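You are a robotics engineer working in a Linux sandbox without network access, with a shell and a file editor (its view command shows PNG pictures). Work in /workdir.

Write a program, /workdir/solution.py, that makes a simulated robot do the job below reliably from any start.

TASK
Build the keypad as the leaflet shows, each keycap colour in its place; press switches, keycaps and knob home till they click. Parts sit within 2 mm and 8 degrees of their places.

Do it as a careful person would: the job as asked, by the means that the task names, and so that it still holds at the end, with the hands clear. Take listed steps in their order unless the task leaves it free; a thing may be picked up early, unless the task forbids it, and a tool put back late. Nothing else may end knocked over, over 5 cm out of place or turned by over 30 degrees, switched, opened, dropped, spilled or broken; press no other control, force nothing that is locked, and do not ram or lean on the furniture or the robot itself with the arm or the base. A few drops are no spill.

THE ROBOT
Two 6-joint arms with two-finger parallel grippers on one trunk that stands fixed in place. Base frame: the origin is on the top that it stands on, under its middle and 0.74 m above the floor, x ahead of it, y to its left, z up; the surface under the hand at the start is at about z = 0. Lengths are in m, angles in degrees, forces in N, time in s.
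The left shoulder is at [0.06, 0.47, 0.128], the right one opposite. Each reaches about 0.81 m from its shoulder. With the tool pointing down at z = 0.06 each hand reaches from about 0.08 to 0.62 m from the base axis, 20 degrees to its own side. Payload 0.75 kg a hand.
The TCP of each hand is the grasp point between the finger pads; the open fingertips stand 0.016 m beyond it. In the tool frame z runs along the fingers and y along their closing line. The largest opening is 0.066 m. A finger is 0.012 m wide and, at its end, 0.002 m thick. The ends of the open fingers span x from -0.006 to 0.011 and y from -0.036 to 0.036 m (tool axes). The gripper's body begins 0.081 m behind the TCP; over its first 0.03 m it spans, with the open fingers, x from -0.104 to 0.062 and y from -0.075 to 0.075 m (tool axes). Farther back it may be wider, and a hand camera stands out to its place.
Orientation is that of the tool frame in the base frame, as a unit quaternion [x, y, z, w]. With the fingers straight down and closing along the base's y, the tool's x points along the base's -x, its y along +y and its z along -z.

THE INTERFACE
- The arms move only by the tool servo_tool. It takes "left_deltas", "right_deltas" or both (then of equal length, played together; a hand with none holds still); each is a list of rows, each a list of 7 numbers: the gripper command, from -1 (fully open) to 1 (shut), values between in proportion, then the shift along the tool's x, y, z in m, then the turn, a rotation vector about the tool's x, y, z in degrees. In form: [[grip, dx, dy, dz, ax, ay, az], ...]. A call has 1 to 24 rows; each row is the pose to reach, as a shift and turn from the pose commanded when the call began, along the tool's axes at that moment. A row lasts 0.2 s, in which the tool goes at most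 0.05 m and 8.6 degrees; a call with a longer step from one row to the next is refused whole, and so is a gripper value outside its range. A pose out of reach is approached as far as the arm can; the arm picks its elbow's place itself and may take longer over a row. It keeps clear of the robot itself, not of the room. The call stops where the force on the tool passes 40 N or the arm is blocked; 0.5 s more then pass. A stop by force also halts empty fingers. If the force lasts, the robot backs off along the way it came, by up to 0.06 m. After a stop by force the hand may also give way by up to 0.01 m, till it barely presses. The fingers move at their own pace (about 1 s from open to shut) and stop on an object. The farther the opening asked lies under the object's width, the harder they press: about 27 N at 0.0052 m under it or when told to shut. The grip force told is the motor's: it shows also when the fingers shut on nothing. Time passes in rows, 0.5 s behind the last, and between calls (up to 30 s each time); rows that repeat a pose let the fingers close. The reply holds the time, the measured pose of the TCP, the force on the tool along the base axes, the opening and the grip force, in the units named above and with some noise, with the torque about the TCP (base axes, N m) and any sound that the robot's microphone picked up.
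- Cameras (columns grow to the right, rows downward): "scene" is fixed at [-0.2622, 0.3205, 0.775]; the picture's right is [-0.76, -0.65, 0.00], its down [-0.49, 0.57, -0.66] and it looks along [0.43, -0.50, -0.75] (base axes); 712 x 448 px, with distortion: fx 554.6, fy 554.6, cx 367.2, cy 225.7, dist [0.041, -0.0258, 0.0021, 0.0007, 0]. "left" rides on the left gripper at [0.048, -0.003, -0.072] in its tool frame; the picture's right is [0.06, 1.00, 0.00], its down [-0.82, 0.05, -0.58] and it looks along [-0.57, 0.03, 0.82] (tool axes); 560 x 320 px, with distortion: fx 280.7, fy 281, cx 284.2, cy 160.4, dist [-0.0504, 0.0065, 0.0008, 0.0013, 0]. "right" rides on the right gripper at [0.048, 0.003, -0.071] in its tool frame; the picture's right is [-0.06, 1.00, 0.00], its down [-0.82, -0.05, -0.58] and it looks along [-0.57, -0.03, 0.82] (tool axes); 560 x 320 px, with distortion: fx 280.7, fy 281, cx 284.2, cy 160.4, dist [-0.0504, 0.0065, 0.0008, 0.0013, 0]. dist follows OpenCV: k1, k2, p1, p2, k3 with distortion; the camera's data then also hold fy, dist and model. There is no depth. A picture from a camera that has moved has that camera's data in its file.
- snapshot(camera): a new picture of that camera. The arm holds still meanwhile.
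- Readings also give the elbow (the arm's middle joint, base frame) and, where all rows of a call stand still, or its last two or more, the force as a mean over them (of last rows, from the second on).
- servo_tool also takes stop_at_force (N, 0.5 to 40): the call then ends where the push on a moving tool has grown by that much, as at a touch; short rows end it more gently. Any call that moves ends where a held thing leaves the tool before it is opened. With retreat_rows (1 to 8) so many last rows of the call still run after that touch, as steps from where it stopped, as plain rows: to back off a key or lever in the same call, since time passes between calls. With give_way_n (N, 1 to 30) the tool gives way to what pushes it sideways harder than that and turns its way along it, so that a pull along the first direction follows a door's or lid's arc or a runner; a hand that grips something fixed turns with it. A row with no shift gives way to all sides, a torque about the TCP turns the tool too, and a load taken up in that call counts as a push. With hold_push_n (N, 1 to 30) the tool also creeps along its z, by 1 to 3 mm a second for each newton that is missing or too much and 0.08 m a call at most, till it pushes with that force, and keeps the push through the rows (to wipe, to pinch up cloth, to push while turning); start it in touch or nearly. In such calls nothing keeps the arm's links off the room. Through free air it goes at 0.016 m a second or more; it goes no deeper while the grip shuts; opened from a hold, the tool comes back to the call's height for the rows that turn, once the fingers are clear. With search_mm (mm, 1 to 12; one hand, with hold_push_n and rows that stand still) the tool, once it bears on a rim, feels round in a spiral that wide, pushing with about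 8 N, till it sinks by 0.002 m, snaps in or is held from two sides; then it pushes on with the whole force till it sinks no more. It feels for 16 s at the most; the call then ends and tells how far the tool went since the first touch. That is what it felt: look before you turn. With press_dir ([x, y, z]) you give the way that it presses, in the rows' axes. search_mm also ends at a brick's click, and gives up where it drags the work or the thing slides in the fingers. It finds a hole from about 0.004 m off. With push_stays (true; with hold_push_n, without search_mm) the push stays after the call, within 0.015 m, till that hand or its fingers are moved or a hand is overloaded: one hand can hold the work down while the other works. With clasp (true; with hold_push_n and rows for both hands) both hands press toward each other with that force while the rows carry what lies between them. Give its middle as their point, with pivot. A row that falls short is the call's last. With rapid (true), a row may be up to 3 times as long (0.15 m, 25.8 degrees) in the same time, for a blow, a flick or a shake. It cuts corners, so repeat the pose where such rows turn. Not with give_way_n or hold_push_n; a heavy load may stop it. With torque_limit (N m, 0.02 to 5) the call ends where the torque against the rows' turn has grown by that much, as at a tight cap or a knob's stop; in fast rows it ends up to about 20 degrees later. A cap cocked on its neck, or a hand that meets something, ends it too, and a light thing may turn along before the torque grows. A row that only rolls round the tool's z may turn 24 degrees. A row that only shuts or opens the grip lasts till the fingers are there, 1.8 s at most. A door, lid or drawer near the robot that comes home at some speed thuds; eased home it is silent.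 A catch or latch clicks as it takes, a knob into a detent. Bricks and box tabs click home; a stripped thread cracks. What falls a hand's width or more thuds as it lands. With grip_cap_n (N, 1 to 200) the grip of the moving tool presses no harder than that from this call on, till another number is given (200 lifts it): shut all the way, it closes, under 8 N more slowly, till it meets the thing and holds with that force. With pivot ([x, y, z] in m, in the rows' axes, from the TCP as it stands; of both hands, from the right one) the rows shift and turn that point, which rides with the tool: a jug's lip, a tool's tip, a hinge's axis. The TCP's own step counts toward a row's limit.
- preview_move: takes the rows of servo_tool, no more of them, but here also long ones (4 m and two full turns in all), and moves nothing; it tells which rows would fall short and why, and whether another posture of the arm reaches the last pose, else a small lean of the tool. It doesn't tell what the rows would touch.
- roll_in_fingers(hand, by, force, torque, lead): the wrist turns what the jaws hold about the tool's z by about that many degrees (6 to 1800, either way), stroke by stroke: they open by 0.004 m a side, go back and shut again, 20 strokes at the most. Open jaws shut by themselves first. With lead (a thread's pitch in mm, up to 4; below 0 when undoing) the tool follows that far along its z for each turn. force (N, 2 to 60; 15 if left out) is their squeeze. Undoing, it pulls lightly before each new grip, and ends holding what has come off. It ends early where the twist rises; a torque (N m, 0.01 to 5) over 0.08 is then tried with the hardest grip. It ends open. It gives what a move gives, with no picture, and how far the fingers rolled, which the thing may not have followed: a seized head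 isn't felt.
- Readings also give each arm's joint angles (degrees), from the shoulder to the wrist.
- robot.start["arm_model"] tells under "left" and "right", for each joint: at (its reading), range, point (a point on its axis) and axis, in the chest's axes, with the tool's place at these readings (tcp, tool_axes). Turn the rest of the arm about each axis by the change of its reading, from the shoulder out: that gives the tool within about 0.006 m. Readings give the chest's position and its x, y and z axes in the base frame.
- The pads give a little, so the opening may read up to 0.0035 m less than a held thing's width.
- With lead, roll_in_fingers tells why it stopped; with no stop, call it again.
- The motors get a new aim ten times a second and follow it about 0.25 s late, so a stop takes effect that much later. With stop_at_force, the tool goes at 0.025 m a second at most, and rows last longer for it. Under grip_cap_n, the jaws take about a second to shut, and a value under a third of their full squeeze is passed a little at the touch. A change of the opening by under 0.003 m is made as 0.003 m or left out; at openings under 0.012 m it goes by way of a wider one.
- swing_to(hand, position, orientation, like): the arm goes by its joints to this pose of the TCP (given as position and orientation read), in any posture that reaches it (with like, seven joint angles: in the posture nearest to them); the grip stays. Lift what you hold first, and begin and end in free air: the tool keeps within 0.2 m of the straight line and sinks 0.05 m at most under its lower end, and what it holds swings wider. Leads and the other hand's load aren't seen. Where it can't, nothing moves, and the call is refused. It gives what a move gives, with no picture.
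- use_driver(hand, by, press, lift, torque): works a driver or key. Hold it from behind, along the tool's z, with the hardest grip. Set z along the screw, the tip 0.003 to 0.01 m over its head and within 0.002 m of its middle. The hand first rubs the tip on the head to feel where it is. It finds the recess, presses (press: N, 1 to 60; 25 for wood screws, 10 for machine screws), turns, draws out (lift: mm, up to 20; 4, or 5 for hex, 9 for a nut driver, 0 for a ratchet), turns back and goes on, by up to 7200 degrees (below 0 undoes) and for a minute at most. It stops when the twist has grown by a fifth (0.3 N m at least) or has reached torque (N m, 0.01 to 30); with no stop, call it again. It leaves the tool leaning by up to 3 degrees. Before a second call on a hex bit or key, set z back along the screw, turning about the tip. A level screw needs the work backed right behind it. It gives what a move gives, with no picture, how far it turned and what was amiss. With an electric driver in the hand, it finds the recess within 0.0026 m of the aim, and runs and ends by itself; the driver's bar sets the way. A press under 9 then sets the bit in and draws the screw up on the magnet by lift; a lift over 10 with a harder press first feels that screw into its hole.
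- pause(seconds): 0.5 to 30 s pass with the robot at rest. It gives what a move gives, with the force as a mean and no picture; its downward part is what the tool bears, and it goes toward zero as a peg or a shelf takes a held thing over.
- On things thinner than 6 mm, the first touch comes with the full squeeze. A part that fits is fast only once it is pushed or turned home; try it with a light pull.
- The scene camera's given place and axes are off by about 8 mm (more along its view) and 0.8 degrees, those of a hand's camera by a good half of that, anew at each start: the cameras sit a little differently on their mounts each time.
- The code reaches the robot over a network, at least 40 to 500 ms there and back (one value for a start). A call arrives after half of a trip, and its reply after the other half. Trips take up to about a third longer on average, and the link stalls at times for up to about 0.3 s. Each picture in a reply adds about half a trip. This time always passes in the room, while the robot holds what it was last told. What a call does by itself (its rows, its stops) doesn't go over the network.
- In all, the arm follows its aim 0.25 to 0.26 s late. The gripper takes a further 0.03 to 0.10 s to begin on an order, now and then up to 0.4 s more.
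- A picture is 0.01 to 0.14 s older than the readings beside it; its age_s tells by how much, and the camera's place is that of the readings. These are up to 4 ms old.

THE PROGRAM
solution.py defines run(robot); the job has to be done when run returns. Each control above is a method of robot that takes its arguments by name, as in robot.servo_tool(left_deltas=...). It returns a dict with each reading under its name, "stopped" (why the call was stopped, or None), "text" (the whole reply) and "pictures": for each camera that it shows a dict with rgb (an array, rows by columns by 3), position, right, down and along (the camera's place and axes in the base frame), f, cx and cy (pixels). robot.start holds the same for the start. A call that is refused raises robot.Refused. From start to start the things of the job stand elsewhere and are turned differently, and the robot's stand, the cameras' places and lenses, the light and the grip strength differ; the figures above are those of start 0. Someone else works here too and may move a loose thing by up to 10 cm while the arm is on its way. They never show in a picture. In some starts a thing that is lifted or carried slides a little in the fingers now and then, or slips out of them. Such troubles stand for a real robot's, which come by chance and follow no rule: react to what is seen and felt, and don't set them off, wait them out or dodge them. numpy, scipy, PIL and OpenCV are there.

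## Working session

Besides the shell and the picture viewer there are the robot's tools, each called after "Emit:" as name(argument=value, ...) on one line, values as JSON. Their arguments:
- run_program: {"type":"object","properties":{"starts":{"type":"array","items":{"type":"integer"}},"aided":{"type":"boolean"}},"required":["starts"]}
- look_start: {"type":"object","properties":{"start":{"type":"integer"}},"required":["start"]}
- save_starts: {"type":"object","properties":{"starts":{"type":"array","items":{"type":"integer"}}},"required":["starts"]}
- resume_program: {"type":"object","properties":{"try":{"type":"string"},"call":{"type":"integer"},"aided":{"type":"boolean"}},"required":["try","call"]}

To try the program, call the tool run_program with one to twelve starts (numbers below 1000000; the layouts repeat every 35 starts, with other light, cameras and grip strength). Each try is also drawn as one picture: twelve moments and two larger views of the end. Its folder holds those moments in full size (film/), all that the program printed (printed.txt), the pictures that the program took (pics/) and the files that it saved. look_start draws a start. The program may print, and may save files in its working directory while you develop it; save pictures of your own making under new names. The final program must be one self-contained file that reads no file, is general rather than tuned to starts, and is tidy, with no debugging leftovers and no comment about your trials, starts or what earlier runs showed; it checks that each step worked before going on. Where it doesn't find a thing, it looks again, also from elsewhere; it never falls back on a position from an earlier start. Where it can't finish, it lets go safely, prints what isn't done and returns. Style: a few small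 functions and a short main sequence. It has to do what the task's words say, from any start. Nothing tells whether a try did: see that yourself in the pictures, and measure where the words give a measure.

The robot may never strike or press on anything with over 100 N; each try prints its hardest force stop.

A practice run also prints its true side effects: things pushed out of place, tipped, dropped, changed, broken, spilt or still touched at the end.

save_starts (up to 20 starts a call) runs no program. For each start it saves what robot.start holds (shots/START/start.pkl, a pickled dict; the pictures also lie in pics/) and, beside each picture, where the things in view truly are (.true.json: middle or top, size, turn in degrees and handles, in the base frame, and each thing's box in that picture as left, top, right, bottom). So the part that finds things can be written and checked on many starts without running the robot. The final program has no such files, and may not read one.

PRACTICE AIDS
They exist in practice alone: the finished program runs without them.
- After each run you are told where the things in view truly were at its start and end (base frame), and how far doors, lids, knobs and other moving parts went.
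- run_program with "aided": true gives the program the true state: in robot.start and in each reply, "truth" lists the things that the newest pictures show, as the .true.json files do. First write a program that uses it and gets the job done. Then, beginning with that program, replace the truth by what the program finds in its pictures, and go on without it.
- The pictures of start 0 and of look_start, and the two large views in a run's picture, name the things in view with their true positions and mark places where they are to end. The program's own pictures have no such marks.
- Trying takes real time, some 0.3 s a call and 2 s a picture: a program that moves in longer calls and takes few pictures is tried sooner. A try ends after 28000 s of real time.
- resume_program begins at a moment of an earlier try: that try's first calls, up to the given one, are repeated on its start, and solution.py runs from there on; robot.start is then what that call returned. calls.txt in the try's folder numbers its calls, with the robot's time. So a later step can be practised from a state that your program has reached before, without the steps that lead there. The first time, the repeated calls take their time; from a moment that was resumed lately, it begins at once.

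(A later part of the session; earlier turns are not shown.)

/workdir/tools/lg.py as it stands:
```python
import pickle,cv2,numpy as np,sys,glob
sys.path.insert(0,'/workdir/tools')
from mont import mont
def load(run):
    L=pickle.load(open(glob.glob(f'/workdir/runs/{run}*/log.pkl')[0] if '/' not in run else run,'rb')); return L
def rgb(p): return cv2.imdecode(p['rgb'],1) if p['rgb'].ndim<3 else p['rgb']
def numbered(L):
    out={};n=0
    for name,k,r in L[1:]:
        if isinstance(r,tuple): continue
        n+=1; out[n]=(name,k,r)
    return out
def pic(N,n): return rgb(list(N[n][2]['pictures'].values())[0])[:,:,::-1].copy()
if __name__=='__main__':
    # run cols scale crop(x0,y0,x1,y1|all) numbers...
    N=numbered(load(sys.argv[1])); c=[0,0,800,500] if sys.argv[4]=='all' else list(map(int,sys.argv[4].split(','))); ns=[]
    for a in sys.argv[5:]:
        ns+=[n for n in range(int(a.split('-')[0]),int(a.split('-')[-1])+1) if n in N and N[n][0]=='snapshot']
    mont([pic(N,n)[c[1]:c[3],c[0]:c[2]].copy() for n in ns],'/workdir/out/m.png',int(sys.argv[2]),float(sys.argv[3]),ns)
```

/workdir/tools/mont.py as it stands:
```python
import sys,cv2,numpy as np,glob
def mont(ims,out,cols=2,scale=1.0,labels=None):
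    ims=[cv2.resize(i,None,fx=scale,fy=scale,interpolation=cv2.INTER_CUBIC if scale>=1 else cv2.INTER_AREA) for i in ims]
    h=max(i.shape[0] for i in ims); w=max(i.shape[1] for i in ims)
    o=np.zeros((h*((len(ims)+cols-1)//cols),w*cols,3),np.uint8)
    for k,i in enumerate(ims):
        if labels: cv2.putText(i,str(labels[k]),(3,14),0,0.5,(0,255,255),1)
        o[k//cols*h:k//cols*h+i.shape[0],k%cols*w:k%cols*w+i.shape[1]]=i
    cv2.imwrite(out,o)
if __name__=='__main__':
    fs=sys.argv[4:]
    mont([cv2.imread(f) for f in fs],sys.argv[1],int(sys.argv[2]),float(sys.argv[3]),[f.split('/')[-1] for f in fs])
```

View /workdir/start0/pics/000_scene.png

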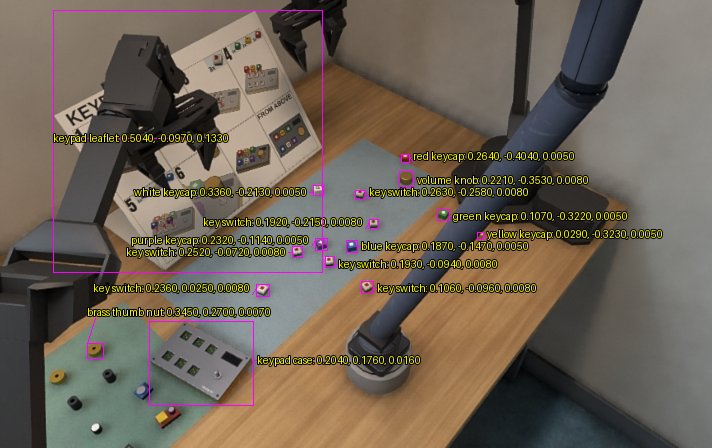

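```bash
cd /workdir && cat runs/010_start4/printed.txt | cut -c1-230 | head -90; ls runs/010_start4; python tools/need.py; cat shots/0/pics/*scene.true.json | head -60
```

```text
cal (np.float64(0.84), array([ 4.31,  1.57, -0.69, -1.66, -2.1 ,  1.22])) [ 0.55  0.03 -0.18 -2.78  0.27  1.22  0.01  0.   -0.  ]
cal (np.float64(0.84), array([-0.46, -2.22,  1.17,  0.2 ,  0.38,  0.02])) [ 0.38  0.01 -0.03 -2.27  0.3   2.36 -1.26 -2.07 -0.35]
cal (np.float64(0.98), array([ 2.08, -2.01,  0.51, -0.34, -0.53,  0.02])) [ 0.51  0.63 -0.77 -2.57  0.29  3.88 -1.57 -1.62  0.07]
cal (np.float64(0.9), array([ 0.5 ,  0.02, -1.02,  0.2 , -0.29,  0.  ])) [ 0.48  0.39 -0.65 -2.61  0.13  3.62  0.09 -1.42  0.08]
cal (np.float64(0.8), array([ 0.23,  0.66,  0.6 ,  0.21, -0.07,  0.19])) [ 0.5   0.24 -0.42 -2.56 -0.12  3.57  1.11 -1.4   0.2 ]
cal (np.float64(0.91), array([ 0.11, -0.69,  0.68, -0.09,  0.02,  0.05])) [ 0.45  0.19 -0.22 -2.58 -0.17  3.62  0.31 -1.27  0.25]
===== key switch [0.256, -0.042, 0.008]
lost
===== green keycap [0.236, -0.267, 0.005]
grasp err [-1.13 -0.63 -1.27] rpy [ 0.   -0.32 -0.02]
  49.9 close F [2.5 2.5 9.8] w 0.0157 32.6 
held 0.813953488372093 [ 0.54 -0.41  4.1 ] rpy [-179.03    0.69  178.63]
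33 high 0.93 0.79 rel [-1.95 -1.11 26.13] rpy [-0.13 -0.17 -0.29] in hand [ 0.41 -0.33  4.3 ] rpy [-179.12    0.4   178.97]
35 mid 0.84 0.82 rel [-1.27 -0.01  4.96] rpy [ 0.24 -0.07 -0.44] in hand [ 0.37 -0.29  4.45] rpy [-178.9     0.37  179.1 ]
37 low 0.81 0.73 rel [-0.48 -0.45  2.47] rpy [-0.06  0.04 -0.28] in hand [ 0.31 -0.25  4.58] rpy [-178.88    0.32  179.23]
39 low 0.9 0.74 rel [ 0.08 -0.07  1.54] rpy [ 0.    0.08 -0.33] in hand [ 0.26 -0.24  4.68] rpy [-178.89    0.45  179.31]
  61.2 push -1 F [1.8 0.  5.6] w 0.0157 33.1 
41  0.88 0.76 rel [ 0.18 -0.15 -0.21] rpy [ 0.07  0.03 -0.22] in hand [ 0.22 -0.24  4.76] rpy [-178.87    0.58  179.38]
  63.2 push -3 F [ 0.3 -1.   4.3] w 0.0157 32.6 
43  0.83 0.77 rel [ 0.05 -0.18 -2.06] rpy [ 0.13  0.08 -0.25] in hand [ 0.21 -0.24  4.81] rpy [-178.78    0.62  179.45]
  65.3 push -6 F [1.8 1.4 6.2] w 0.0157 33.0 
45  0.78 0.72 rel [ 0.51  0.29 -4.75] rpy [ 0.15  0.01 -0.23] in hand [ 0.1  -0.22  4.93] rpy [-178.78    0.6   179.47]
  67.5 push -9 F [2.3 1.5 5.5] w 0.0157 33.1 
47  0.76 0.71 rel [ 0.12  0.27 -8.46] rpy [ 0.18  0.07 -0.28] in hand [ 0.14 -0.21  4.92] rpy [-178.74    0.63  179.57]
  69.7 push -13 F [ 1.1 -0.7 10.4] w 0.0157 33.2 
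49  0.76 0.74 rel [ -0.02   0.21 -11.32] rpy [ 0.2  -0.03  0.07] in hand [ 0.14 -0.21  4.91] rpy [-178.68    0.64  179.66]
  71.9 push -17 F [-4.  -5.4 15.6] w 0.0157 33.0 
51  0.78 0.67 rel [  0.1    0.38 -11.43] rpy [ 0.34 -0.05  0.07] in hand [ 0.14 -0.19  4.89] rpy [-178.61    0.67  179.67]
  74.6 push -22 F [-1.2 -3.1 28.4] w 0.0157 33.2 
53  0.83 0.68 rel [  0.69   0.85 -11.28] rpy [ 0.35 -0.47  0.25] in hand [ 0.16 -0.17  4.86] rpy [-178.57    0.64  179.76]
  77.1 open F [0.5 0.4 0.9] w 0.0258 0.0 
[('keypad case', [0.245, -0.143, 0.016], -174.0, 0), ('green keycap', [0.293, -0.156, 0.023], 6.0, 0)]
case 0.5133333333333333 [ 246.79 -145.29   -0.03] rpy [  -0.01   -0.01 -174.55]
calls.txt
film
film.png
log.pkl
pics
printed.txt
solution.py
0 [0.204, 0.176]  -168 R[28, 24, 20, 40, 36, 30, 48] L[0, 0, 0, 0, 0, 0, 0] 13 [16, 24]
1 [0.198, -0.243]  -177 R[0, 0, 0, 0, 0, 0, 0] L[54, 52,-, 40, 38,-,-] 13 [8, 18, 22, 24, 38]
2 [0.276, -0.111]   -88 R[0, 0, 0, 0, 0, 0, 0] L[2, 8, 16, 0, 4, 12, 24] 13 [2, 2, 32]
3 [0.288, -0.032]   -32 R[0, 0, 0, 0, 0, 0, 0] L[0, 0, 0, 0, 0, 0, 4] 13 [10, 26]
4 [0.245, -0.143]  -174 R[0, 0, 0, 0, 0, 0, 0] L[26, 24, 24, 16, 14, 12, 32] 13 [2, 2]
5 [0.25, -0.167]    83 R[0, 0, 0, 0, 0, 0, 0] L[38, 30, 22, 44, 36, 28, 16] 13 [2, 2, 8]
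6 [0.374, 0.036]   178 R[8, 4, 0, 20, 14, 10, 2] L[0, 0, 0, 0, 0, 0, 0] 13 [6]
7 [0.23, -0.033]    24 R[0, 0, 0, 0, 0, 0, 0] L[4, 0, 0, 2, 0, 0, 0] 12 [14, 14, 16]
8 [0.27, -0.119]    11 R[0, 0, 0, 0, 0, 0, 0] L[6, 6, 8, 18, 18, 20, 18] 13 [18]
9 [0.172, -0.239]    81 R[0, 0, 0, 0, 0, 0, 0] L[-,-,-, 64, 54, 44, 34] 13 [34]
10 [0.276, -0.117]    20 R[0, 0, 0, 0, 0, 0, 0] L[8, 8, 8, 20, 18, 18, 16] 13 [8]
11 [0.337, -0.03]   -98 R[0, 0, 0, 0, 0, 0, 0] L[0, 0, 2, 0, 0, 0, 8] 13 []
12 [0.404, -0.307]   102 R[0, 0, 0, 0, 0, 0, 0] L[-,-,-,-,-,-,-] 13 []
13 [0.215, -0.334]   -36 R[0, 0, 0, 0, 0, 0, 0] L[-,-,-,-,-,-,-] 13 [24]
14 [0.203, -0.093]   -88 R[0, 0, 0, 0, 0, 0, 0] L[0, 0, 4, 4, 6, 32, 30] 13 [20, 24, 26]
15 [0.388, -0.211]    96 R[0, 0, 0, 0, 0, 0, 0] L[-, 66, 54,-,-, 62, 44] 13 [10, 16]
16 [0.372, -0.15]   142 R[0, 0, 0, 0, 0, 0, 0] L[58, 48, 40, 48, 40, 32, 22] 13 [8]
17 [0.25, -0.077]   120 R[0, 0, 0, 0, 0, 0, 0] L[14, 8, 0, 12, 6, 0, 0] 13 [2, 4, 4, 18, 18]
18 [0.301, -0.055]    - R[0, 0, 0, 0, 0, 0, 0] L[12, 4, 0, 14, 8, 0, 0] 13 []
19 [0.288, -0.123]    84 R[0, 0, 0, 0, 0, 0, 0] L[28, 20, 14, 34, 28, 20, 8] 13 [2, 4]
20 [0.216, -0.04]   109 R[0, 0, 0, 0, 0, 0, 0] L[0, 0, 0, 0, 0, 0, 0] 13 [12, 14, 24]
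21 [0.311, 0.009]   -92 R[4, 0, 0, 0, 0, 0, 0] L[0, 0, 0, 0, 0, 0, 0] 12 [4, 14, 18]
22 [0.161, 0.005]  -161 R[0, 0, 6, 0, 6, 14, 24] L[0, 0, 8, 0, 0, 8, 20] 12 [10, 20]
23 [0.149, -0.255]   -19 R[4, 0, 0, 6, 0, 0, 0] L[-, 68, 48,-,-,-,-] 13 [4, 18]
24 [0.289, -0.065]   179 R[0, 0, 0, 0, 0, 0, 0] L[14, 10, 6, 2, 0, 0, 0] 13 [6]
25 [0.065, -0.159]    -2 R[40, 32, 24, 36, 28, 20, 10] L[-,-,-,-,-,-,-] 13 [8, 34]
26 [0.307, -0.191]   -81 R[0, 0, 0, 0, 0, 0, 0] L[26, 32, 40, 22, 30, 36, 50] 13 []
27 [0.323, -0.204]   -13 R[0, 0, 0, 0, 0, 0, 0] L[36, 42, 48, 48, 56, 66,-] 13 [4, 8]
28 [0.179, 0.04]   156 R[0, 0, 6, 0, 0, 4, 16] L[0, 0, 4, 0, 0, 0, 8] 13 []
29 [0.037, -0.291]  -110 R[14, 14, 14, 26, 26, 28, 26] L[-,-,-,-,-,-,-] 13 [6]
30 [0.167, -0.322]   -29 R[0, 0, 0, 0, 0, 0, 0] L[-,-,-,-,-,-,-] 13 [34]
31 [0.281, -0.107]  -127 R[0, 0, 0, 0, 0, 0, 0] L[10, 14, 20, 0, 4, 8, 26] 13 [20]
32 [0.134, -0.007]  -119 R[4, 6, 8, 16, 18, 20, 20] L[2, 8, 16, 14, 20, 28, 36] 13 []
33 [0.143, -0.233]    26 R[12, 4, 0, 2, 0, 0, 0] L[-,-,-,-,-,-,-] 13 []
34 [0.328, -0.227]   -90 R[0, 0, 0, 0, 0, 0, 0] L[42, 52, 62, 36, 44, 54,-] 13 []
{"time_s": 0.0, "things": [{"name": "keypad case", "centre": [0.204, 0.176, 0.016], "size": [0.132, 0.078, 0.032], "yaw": -168.0, "tilt": 0, "foot_top_z": [0.0, 0.032], "box": [149, 321, 253, 405]}, {"name": "key switch", "centre": [0.192, -0.215, 0.008], "size": [0.016, 0.016, 0.015], "yaw": -46.0, "tilt": 0, "foot_top_z": [0.0, 0.015], "box": [369, 219, 378, 228]}, {"name": "red keycap", "centre": [0.264, -0.404, 0.005], "size": [0.018, 0.018, 0.01], "yaw": 129.0, "tilt": 0, "foot_top_z": [0.0, 0.01], "box": [401, 154, 409, 162]}, {"name": "key switch", "centre": [0.106, -0.096, 0.008], "size": [0.016, 0.016, 0.015], "yaw": -104.0, "tilt": 0, "foot_top_z":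 [0.0, 0.015], "box": [361, 281, 373, 293]}, {"name": "yellow keycap", "centre": [0.029, -0.323, 0.005], "size": [0.018, 0.018, 0.01], "yaw": -45.0, "tilt": 0, "foot_top_z": [0.0, 0.01], "box": [477, 232, 483, 239]}, {"name": "key switch", "centre": [0.236, 0.025, 0.008], "size": [0.016, 0.016, 0.015], "yaw": 14.0, "tilt": 0, "foot_top_z": [0.0, 0.015], "box": [256, 284, 269, 296]}, {"name": "green keycap", "centre": [0.107, -0.322, 0.005], "size": [0.018, 0.018, 0.01], "yaw": -168.0, "tilt": 0, "foot_top_z": [0.0, 0.01], "box": [437, 209, 449, 220]}, {"name": "key switch", "centre": [0.263, -0.258, 0.008], "size": [0.016, 0.016, 0.015], "yaw": 113.0, "tilt": 0, "foot_top_z": [0.0, 0.015], "box": [355, 190, 365, 199]}, {"name": "blue keycap", "centre": [0.187, -0.147, 0.005], "size": [0.018, 0.018, 0.01], "yaw": -125.0, "tilt": 0, "foot_top_z": [0.0, 0.01], "box": [346, 240, 357, 252]}, {"name": "key switch", "centre": [0.193, -0.094, 0.008], "size": [0.016, 0.016, 0.015], "yaw": -43.0, "tilt": 0, "foot_top_z": [0.0, 0.015], "box": [325, 256, 334, 267]}, {"name": "white keycap", "centre": [0.336, -0.213, 0.005], "size": [0.018, 0.018, 0.01], "yaw": 56.0, "tilt": 0, "foot_top_z": [0.0, 0.01], "box": [313, 185, 323, 195]}, {"name": "key switch", "centre": [0.252, -0.072, 0.008], "size": [0.016, 0.016, 0.015], "yaw": -30.0, "tilt": 0, "foot_top_z": [0.0, 0.015], "box": [292, 246, 302, 257]}, {"name": "purple keycap", "centre": [0.232, -0.114, 0.005], "size": [0.018, 0.018, 0.01], "yaw": 154.0, "tilt": 0, "foot_top_z": [0.0, 0.01], "box": [315, 238, 327, 250]}, {"name": "volume knob", "centre": [0.221, -0.353, 0.008], "size": [0.026, 0.026, 0.016], "yaw": 14.0, "tilt": 0, "foot_top_z": [0.0, 0.016], "box": [399, 171, 413, 186]}, {"name": "keypad leaflet", "centre": [0.504, -0.097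, 0.133], "size": [0.42, 0.193, 0.265], "yaw": -87.0, "tilt": 0, "foot_top_z": [0.0, 0.265], "box": [53, 10, 322, 272]}, {"name": "brass thumb nut", "centre": [0.345, 0.27, 0.007], "size": [0.021, 0.021, 0.013], "yaw": -90.0, "tilt": 0, "foot_top_z": [0.0, 0.013], "box": [87, 343, 103, 358]}]}
```

```bash
cd /workdir && cat runs/010_start10/printed.txt | cut -c1-200 | sed -n 7,200p; python tools/lg.py 010_start10 3 0.9 all 1-40
```

```text
===== key switch [0.317, 0.031, 0.008]
grasp err [ 0.89 -0.39  1.87] rpy [0.08 0.05 0.17]
  47.9 close F [ 8.1 15.4  9.5] w 0.0145 33.1 
held 0.95 [-0.04  0.72  2.64] rpy [-179.56    0.33   90.34]
31 high 0.95 0.96 rel [-0.49  0.1  25.96] rpy [-0.23  0.19  0.32] in hand [0.   0.57 2.33] rpy [-179.78    0.06   90.38]
33 mid 0.85 0.94 rel [-0.68  0.15  8.97] rpy [-0.35  0.28 -0.7 ] in hand [0.03 0.53 2.14] rpy [179.99  -0.27  90.45]
35 low 0.92 0.93 rel [-0.39  0.44  2.77] rpy [ 0.19  0.19 -0.27] in hand [0.09 0.56 2.26] rpy [179.68  -0.21  90.54]
37 low 0.88 0.95 rel [-0.47  0.31  1.35] rpy [ 0.04  0.51 -0.31] in hand [0.14 0.64 2.34] rpy [179.32  -0.36  90.58]
  60.9 push -1 F [1.6 4.1 4.8] w 0.0145 33.1 
39  0.9 0.96 rel [ 0.15 -0.47 -1.58] rpy [-0.32  0.07 -0.25] in hand [0.15 0.64 2.39] rpy [179.26  -0.31  90.58]
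  62.8 push -3 F [ 1.6  3.4 11.4] w 0.0145 32.9 
41  0.75 0.94 rel [ 0.57 -0.89 -1.73] rpy [-0.18 -0.34 -0.28] in hand [0.16 0.69 2.46] rpy [179.19  -0.34  90.57]
  65.1 push -6 F [ 2.1  2.8 18.1] w 0.0145 33.2 
43  0.98 0.94 rel [ 0.86 -1.08 -1.81] rpy [-0.43 -0.06 -0.26] in hand [0.22 0.72 2.51] rpy [178.78  -0.4   90.68]
  67.7 push -9 F [ 1.6  4.2 20.1] w 0.0145 32.9 
45  0.9 0.92 rel [ 2.   -2.15 -1.8 ] rpy [-0.74 -0.91 -0.37] in hand [0.22 0.69 2.5 ] rpy [178.75  -0.3   90.75]
  70.8 push -13 F [ 0.6  0.4 25.1] w 0.0145 32.8 
47  1.0 0.94 rel [ 3.23 -3.33 -1.79] rpy [-1.26 -1.2   0.25] in hand [0.22 0.68 2.52] rpy [178.79  -0.23  90.74]
  74.5 push -17 F [-2.  -5.8 27.6] w 0.0145 32.8 
49  1.0 0.96 rel [ 4.07 -4.38 -1.78] rpy [-1.59 -1.61 -0.15] in hand [0.22 0.68 2.54] rpy [178.8   -0.15  90.73]
  79.0 push -22 F [-1.6 -7.2 34.4] w 0.0145 32.4 
51  0.9 0.94 rel [ 5.21 -5.53 -1.75] rpy [-2.12 -1.89  0.27] in hand [0.21 0.66 2.53] rpy [178.82  -0.08  90.72]
  80.7 open F [-2.5  0.  30.9] w 0.0239 0.0 
[('keypad case', [0.276, -0.117, 0.016], 20.0, 0), ('key switch', [0.228, -0.108, 0.026], 111.0, 0)]
case 0.8371212121212122 [ 275.35 -120.23    0.05] rpy [-0.    0.   20.06]
===== key switch [0.251, -0.014, 0.008]
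grasp err [ 0.15  0.83 -0.67] rpy [ 0.2   0.13 -0.09]
  91.0 close F [0.8 3.9 6.7] w 0.0145 32.9 
held 0.9069767441860465 [-1.08 -0.07  5.4 ] rpy [-178.71   -0.55 -178.94]
63 high 0.93 0.85 rel [ 1.05 -0.09 25.69] rpy [ 0.42 -0.33 -0.01] in hand [-1.06 -0.07  5.28] rpy [-178.62   -0.64 -179.  ]
65 mid 0.81 0.81 rel [1.06 0.06 8.48] rpy [ 0.38 -0.29  0.14] in hand [-1.09 -0.09  5.26] rpy [-178.47   -0.89 -179.14]
67 low 0.91 0.83 rel [0.02 0.42 2.47] rpy [0.44 0.19 0.48] in hand [-1.15 -0.11  5.46] rpy [-178.12   -0.72 -179.37]
69 low 0.88 0.84 rel [-0.78  0.08  0.27] rpy [0.06 0.22 0.19] in hand [-1.18 -0.13  5.6 ] rpy [-177.86   -0.56 -179.53]
 101.9 push -1 F [0.9 3.4 5.4] w 0.0145 33.4 
71  0.89 0.86 rel [-0.38  0.78 -0.88] rpy [0.22 0.17 0.23] in hand [-1.22 -0.11  5.72] rpy [-177.9    -0.42 -179.57]
 104.0 push -3 F [ 1.6  3.2 10.8] w 0.0145 33.1 
73  0.91 0.84 rel [-0.19  0.5  -1.81] rpy [0.19 0.23 0.28] in hand [-1.27 -0.1   5.82] rpy [-177.92   -0.34 -179.6 ]
 106.3 push -6 F [ 3.   5.  14.7] w 0.0145 33.0 
75  0.67 0.84 rel [ 0.13  0.91 -2.35] rpy [0.41 0.27 0.43] in hand [-1.48 -0.05  5.72] rpy [-177.8    -0.1  -179.71]
 108.9 push -9 F [ 1.3 -0.3 18. ] w 0.0145 33.4 
77  0.61 0.85 rel [ 0.85  0.5  -2.76] rpy [ 0.3  -0.09  0.1 ] in hand [-1.73  0.02  5.57] rpy [-177.74    0.28 -179.74]
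 111.8 push -13 F [ 1.2  0.4 24.7] w 0.0145 33.1 
79  0.62 0.84 rel [ 1.44  0.49 -2.9 ] rpy [0.43 0.   0.06] in hand [-1.91  0.05  5.46] rpy [-177.74    0.64 -179.77]
 115.4 push -17 F [ 1.2 -0.7 27.6] w 0.0145 32.5 
81  None 0.83 rel [ 2.33  0.26 -4.39] rpy [ 0.43 -0.76 -0.09] in hand [-1.91  0.05  5.46] rpy [-177.74    0.63 -179.77]
 119.4 push -22 F [-2.  -8.7 33.6] w 0.0145 32.6 
83  None 0.84 rel [ 2.58  0.21 -4.52] rpy [ 0.67 -1.01  0.06] in hand [-1.91  0.05  5.46] rpy [-177.74    0.63 -179.77]
 121.3 open F [-0.8 -8.5 31.4] w 0.0228 0.1 
[('keypad case', [0.276, -0.117, 0.016], 20.0, 0), ('key switch', [0.227, -0.108, 0.026], 111.0, 0), ('key switch', [0.249, -0.106, 0.022], 19.0, 0)]
case 0.7894736842105263 [ 274.92 -119.81    0.07] rpy [-0.    0.   20.03]
===== key switch [0.326, -0.026, 0.008]
grasp err [-0.07  0.67 -0.13] rpy [-0.01 -0.01  0.13]
 131.6 close F [2.9 3.4 8.3] w 0.0145 32.8 
held 0.8222222222222222 [-0.74  0.08  5.19] rpy [-179.2    -0.85 -179.6 ]
95 high 0.76 0.9 rel [-0.04 -0.26 23.83] rpy [ 0.83 -0.23  0.38] in hand [-0.74 -0.03  5.15] rpy [-178.24   -1.3   179.98]
97 mid 0.69 0.82 rel [-1.22 -0.35  7.27] rpy [0.33 0.43 0.35] in hand [-0.78 -0.06  5.33] rpy [-177.9    -1.17  179.7 ]
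99 low 0.73 0.86 rel [-0.18  0.15  3.56] rpy [ 0.27 -0.04 -0.06] in hand [-0.79 -0.05  5.44] rpy [-177.78   -0.91  179.64]
101 low 0.8 0.86 rel [-0.42  0.99  1.27] rpy [ 0.07  0.31 -0.04] in hand [-0.77 -0.06  5.49] rpy [-177.74   -0.62  179.65]
 143.2 push -1 F [6.  9.6 6.2] w 0.0145 32.6 
103  0.89 0.86 rel [-0.89 -0.5  -1.54] rpy [0.01 0.42 0.11] in hand [-0.77 -0.06  5.55] rpy [-177.63   -0.34  179.64]
 145.3 push -3 F [ 4.7  7.7 13. ] w 0.0145 33.1 
105  0.96 0.88 rel [-0.78 -0.36 -1.88] rpy [0.24 0.59 0.2 ] in hand [-0.79 -0.07  5.6 ] rpy [-177.45   -0.05  179.6 ]
 147.6 push -6 F [ 2.2  3.8 14.4] w 0.0145 33.2 
107  0.67 0.88 rel [-0.16 -0.21 -2.35] rpy [0.21 0.43 0.33] in hand [-0.97 -0.03  5.61] rpy [-177.32    0.24  179.56]
 150.2 push -9 F [ 3.5  4.4 16.8] w 0.0145 33.1 
109  None 0.88 rel [ 0.7  -0.06 -3.38] rpy [0.39 0.05 0.41] in hand [-0.97 -0.03  5.61] rpy [-177.32    0.24  179.56]
 153.1 push -13 F [ 3.1  3.  20.6] w 0.0144 33.0 
111  None 0.87 rel [ 1.2   0.02 -4.24] rpy [ 0.21 -0.48  0.31] in hand [-0.97 -0.03  5.61] rpy [-177.32    0.24  179.56]
 156.3 push -17 F [-1.9 -1.5 24.8] w 0.0144 33.5 
113  None 0.92 rel [ 1.49  0.11 -4.46] rpy [ 0.43 -0.74  0.32] in hand [-0.97 -0.03  5.61] rpy [-177.32    0.24  179.56]
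 160.3 push -22 F [-0.9 -3.7 34.1] w 0.0144 33.6 
115  None 0.91 rel [ 1.78  0.27 -4.47] rpy [ 0.59 -0.9   0.35] in hand [-0.97 -0.03  5.61] rpy [-177.32    0.24  179.56]
 162.1 open F [ 0.5 -4.3 33.2] w 0.0228 0.1 
[('keypad case', [0.276, -0.117, 0.016], 20.0, 0), ('key switch', [0.227, -0.108, 0.026], 111.0, 0), ('key switch', [0.249, -0.105, 0.022], 19.0, 0), ('key switch', [0.273, -0.097, 0.022], 19.0, 0)]
case 0.8636363636363636 [ 274.79 -119.44    0.08] rpy [-0.    0.   19.99]
===== red keycap [0.285, -0.373, 0.005]
grasp err [0.4  0.51 0.24] rpy [-0.09 -0.1  -0.13]
 173.7 close F [1.  0.  4.7] w 0.0163 32.6 
held 1.0 [0.03 1.06 2.46] rpy [179.77  -0.72  90.66]
127 high 0.94 0.85 rel [-0.86  0.76 24.5 ] rpy [0.14 0.04 0.2 ] in hand [0.14 1.16 2.66] rpy [179.88  -0.62  90.54]
129 mid 1.0 0.85 rel [ 0.4  -0.38  7.37] rpy [ 0.15 -0.01  0.11] in hand [0.12 1.06 2.55] rpy [179.85  -0.45  90.4 ]
131 low 1.0 0.82 rel [-0.05 -0.01  4.97] rpy [0.19 0.01 0.14] in hand [0.1  1.03 2.49] rpy [179.8   -0.4   90.37]
133 low 1.0 0.82 rel [ 0.73 -0.57  5.08] rpy [ 0.   -0.14 -0.07] in hand [0.08 1.01 2.46] rpy [179.76  -0.38  90.36]
 186.7 push -1 F [ 1.5  3.3 21.4] w 0.0163 33.1 
135  1.0 0.79 rel [ 1.5  -1.49  4.63] rpy [-0.81 -0.86 -0.11] in hand [0.08 1.   2.45] rpy [179.7   -0.35  90.41]
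 189.5 push -3 F [ -5.2 -10.2  13.2] w 0.0163 32.7 
137  1.0 0.82 rel [ 1.58 -1.49  4.66] rpy [-0.93 -0.77 -0.06] in hand [0.09 0.99 2.43] rpy [179.69  -0.35  90.42]
 192.4 push -6 F [-1.  -2.5 28.3] w 0.0164 33.3 
139  1.0 0.81 rel [ 1.94 -1.96  4.34] rpy [-1.03 -1.51 -0.03] in hand [0.1  1.02 2.37] rpy [179.89  -0.33  90.49]
 196.0 push -9 F [ -5.6 -11.9  24.3] w 0.0165 33.1 
141  0.97 0.8 rel [ 3.69 -3.37  4.27] rpy [-1.59 -1.8  -0.25] in hand [0.11 1.02 2.3 ] rpy [-179.97   -0.29   90.61]
 200.1 push -13 F [-4.  -6.3 32.5] w 0.0165 33.2 
143  1.0 0.79 rel [ 3.86 -3.8   4.26] rpy [-1.95 -1.98 -0.02] in hand [0.15 1.   2.18] rpy [-179.86   -0.2    90.68]
 204.5 push -17 F [-1.  -0.4  1. ] w 0.0166 32.9 stopped in row 11 (right hand): the force on the tool changed by as much as was asked; the commanded pose now lies on the row's line, as far along as t
145  0.85 0.81 rel [ 5.33 -4.58  4.57] rpy [-2.31 -2.55  0.11] in hand [0.2  0.94 2.03] rpy [-179.78   -0.14   90.75]
 206.2 open F [-0.4  0.1 -0.3] w 0.0266 0.2 
[('keypad case', [0.276, -0.117, 0.016], 20.0, 0), ('red keycap', [0.227, -0.117, 0.027], 135.0, 69), ('key switch', [0.229, -0.102, 0.026], 108.0, 0), ('key switch', [0.249, -0.105, 0.022], 19.0, 0),
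case 0.78125 [ 275.12 -118.89    0.52] rpy [ 0.    0.   19.85]
===== blue keycap [0.319, -0.218, 0.005]
grasp err [-0.29  0.84 -1.03] rpy [ 0.18 -0.25 -0.08]
 217.6 close F [-2.9 -2.6  4.2] w 0.0164 33.3 
held 0.8787878787878788 [ 1.72 -0.23  3.07] rpy [-178.98   -0.21    1.31]
157 high 0.94 0.75 rel [-1.38  0.55 24.98] rpy [0.32 0.35 0.22] in hand [ 1.7  -0.25  3.06] rpy [-179.11   -0.38    1.06]
159 mid 0.88 0.69 rel [-0.1  -0.7   8.21] rpy [ 0.39 -0.14  0.17] in hand [ 1.67 -0.21  3.04] rpy [-179.34   -0.36    0.99]
161 low 1.0 0.68 rel [0.76 0.03 2.05] rpy [-0.06 -0.22 -0.14] in hand [ 1.68 -0.1   3.  ] rpy [-179.17   -0.33    0.99]
163 low 1.0 0.68 rel [0.37 0.06 1.8 ] rpy [ 0.27  0.07 -0.06] in hand [ 1.7  -0.07  3.  ] rpy [-179.35   -0.31    1.02]
 230.1 push -1 F [0.8 3.3 6.1] w 0.0163 33.1 
165  0.91 0.65 rel [ 0.05  0.08 -1.29] rpy [ 0.38  0.21 -0.1 ] in hand [ 1.72 -0.03  3.04] rpy [-179.61   -0.2     1.07]
 232.0 push -3 F [-0.4  3.1  8.7] w 0.0163 32.9 
167  0.84 0.68 rel [-0.71 -0.48 -2.35] rpy [-0.01  0.2  -0.1 ] in hand [ 1.71 -0.03  3.03] rpy [-179.61   -0.1     1.04]
 234.2 push -6 F [ 3.8  8.4 15.1] w 0.0163 33.1 heard: snap
169  0.83 0.71 rel [-0.96 -0.39 -3.63] rpy [-0.11  0.22 -0.09] in hand [ 1.68 -0.07  2.98] rpy [-179.67   -0.01    0.96]
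 236.5 push -9 F [ 0.   0.9 17.2] w 0.0163 32.3 
171  0.83 0.67 rel [-1.21 -0.33 -3.67] rpy [-0.29  0.28 -0.04] in hand [ 1.68 -0.08  2.95] rpy [-179.68    0.1     0.9 ]
 239.2 push -13 F [ 1.5  1.8 22.2] w 0.0163 32.6 heard: snap
173  0.8 0.67 rel [-0.93 -0.06 -4.69] rpy [-0.4   0.33 -0.01] in hand [ 1.66 -0.08  2.91] rpy [-179.74    0.23    0.88]
 242.4 push -17 F [-3.5 -6.9 23.5] w 0.0164 33.2 
175  0.77 0.67 rel [-0.9  -0.08 -4.79] rpy [-0.76  0.8   0.11] in hand [ 1.65 -0.07  2.84] rpy [-179.62    0.29    0.84]
 246.5 push -22 F [-1.4 -5.7 27.7] w 0.0166 32.8 
177  0.7 0.64 rel [-1.93 -0.07 -6.14] rpy [-0.83  1.26  0.07] in hand [ 1.73 -0.02  2.62] rpy [-179.56    0.35    0.84]
 248.2 open F [-1.7 -5.6 18.9] w 0.0257 0.0 
[('keypad case', [0.276, -0.117, 0.016], 20.0, 0), ('red keycap', [0.225, -0.114, 0.025], 139.0, 62), ('key switch', [0.228, -0.098, 0.026], 101.0, 0), ('key switch', [0.249, -0.105, 0.021], 20.0, 0),
case 0.7210031347962382 [ 275.25 -118.5     0.52] rpy [-0.   -0.01 19.82]
```

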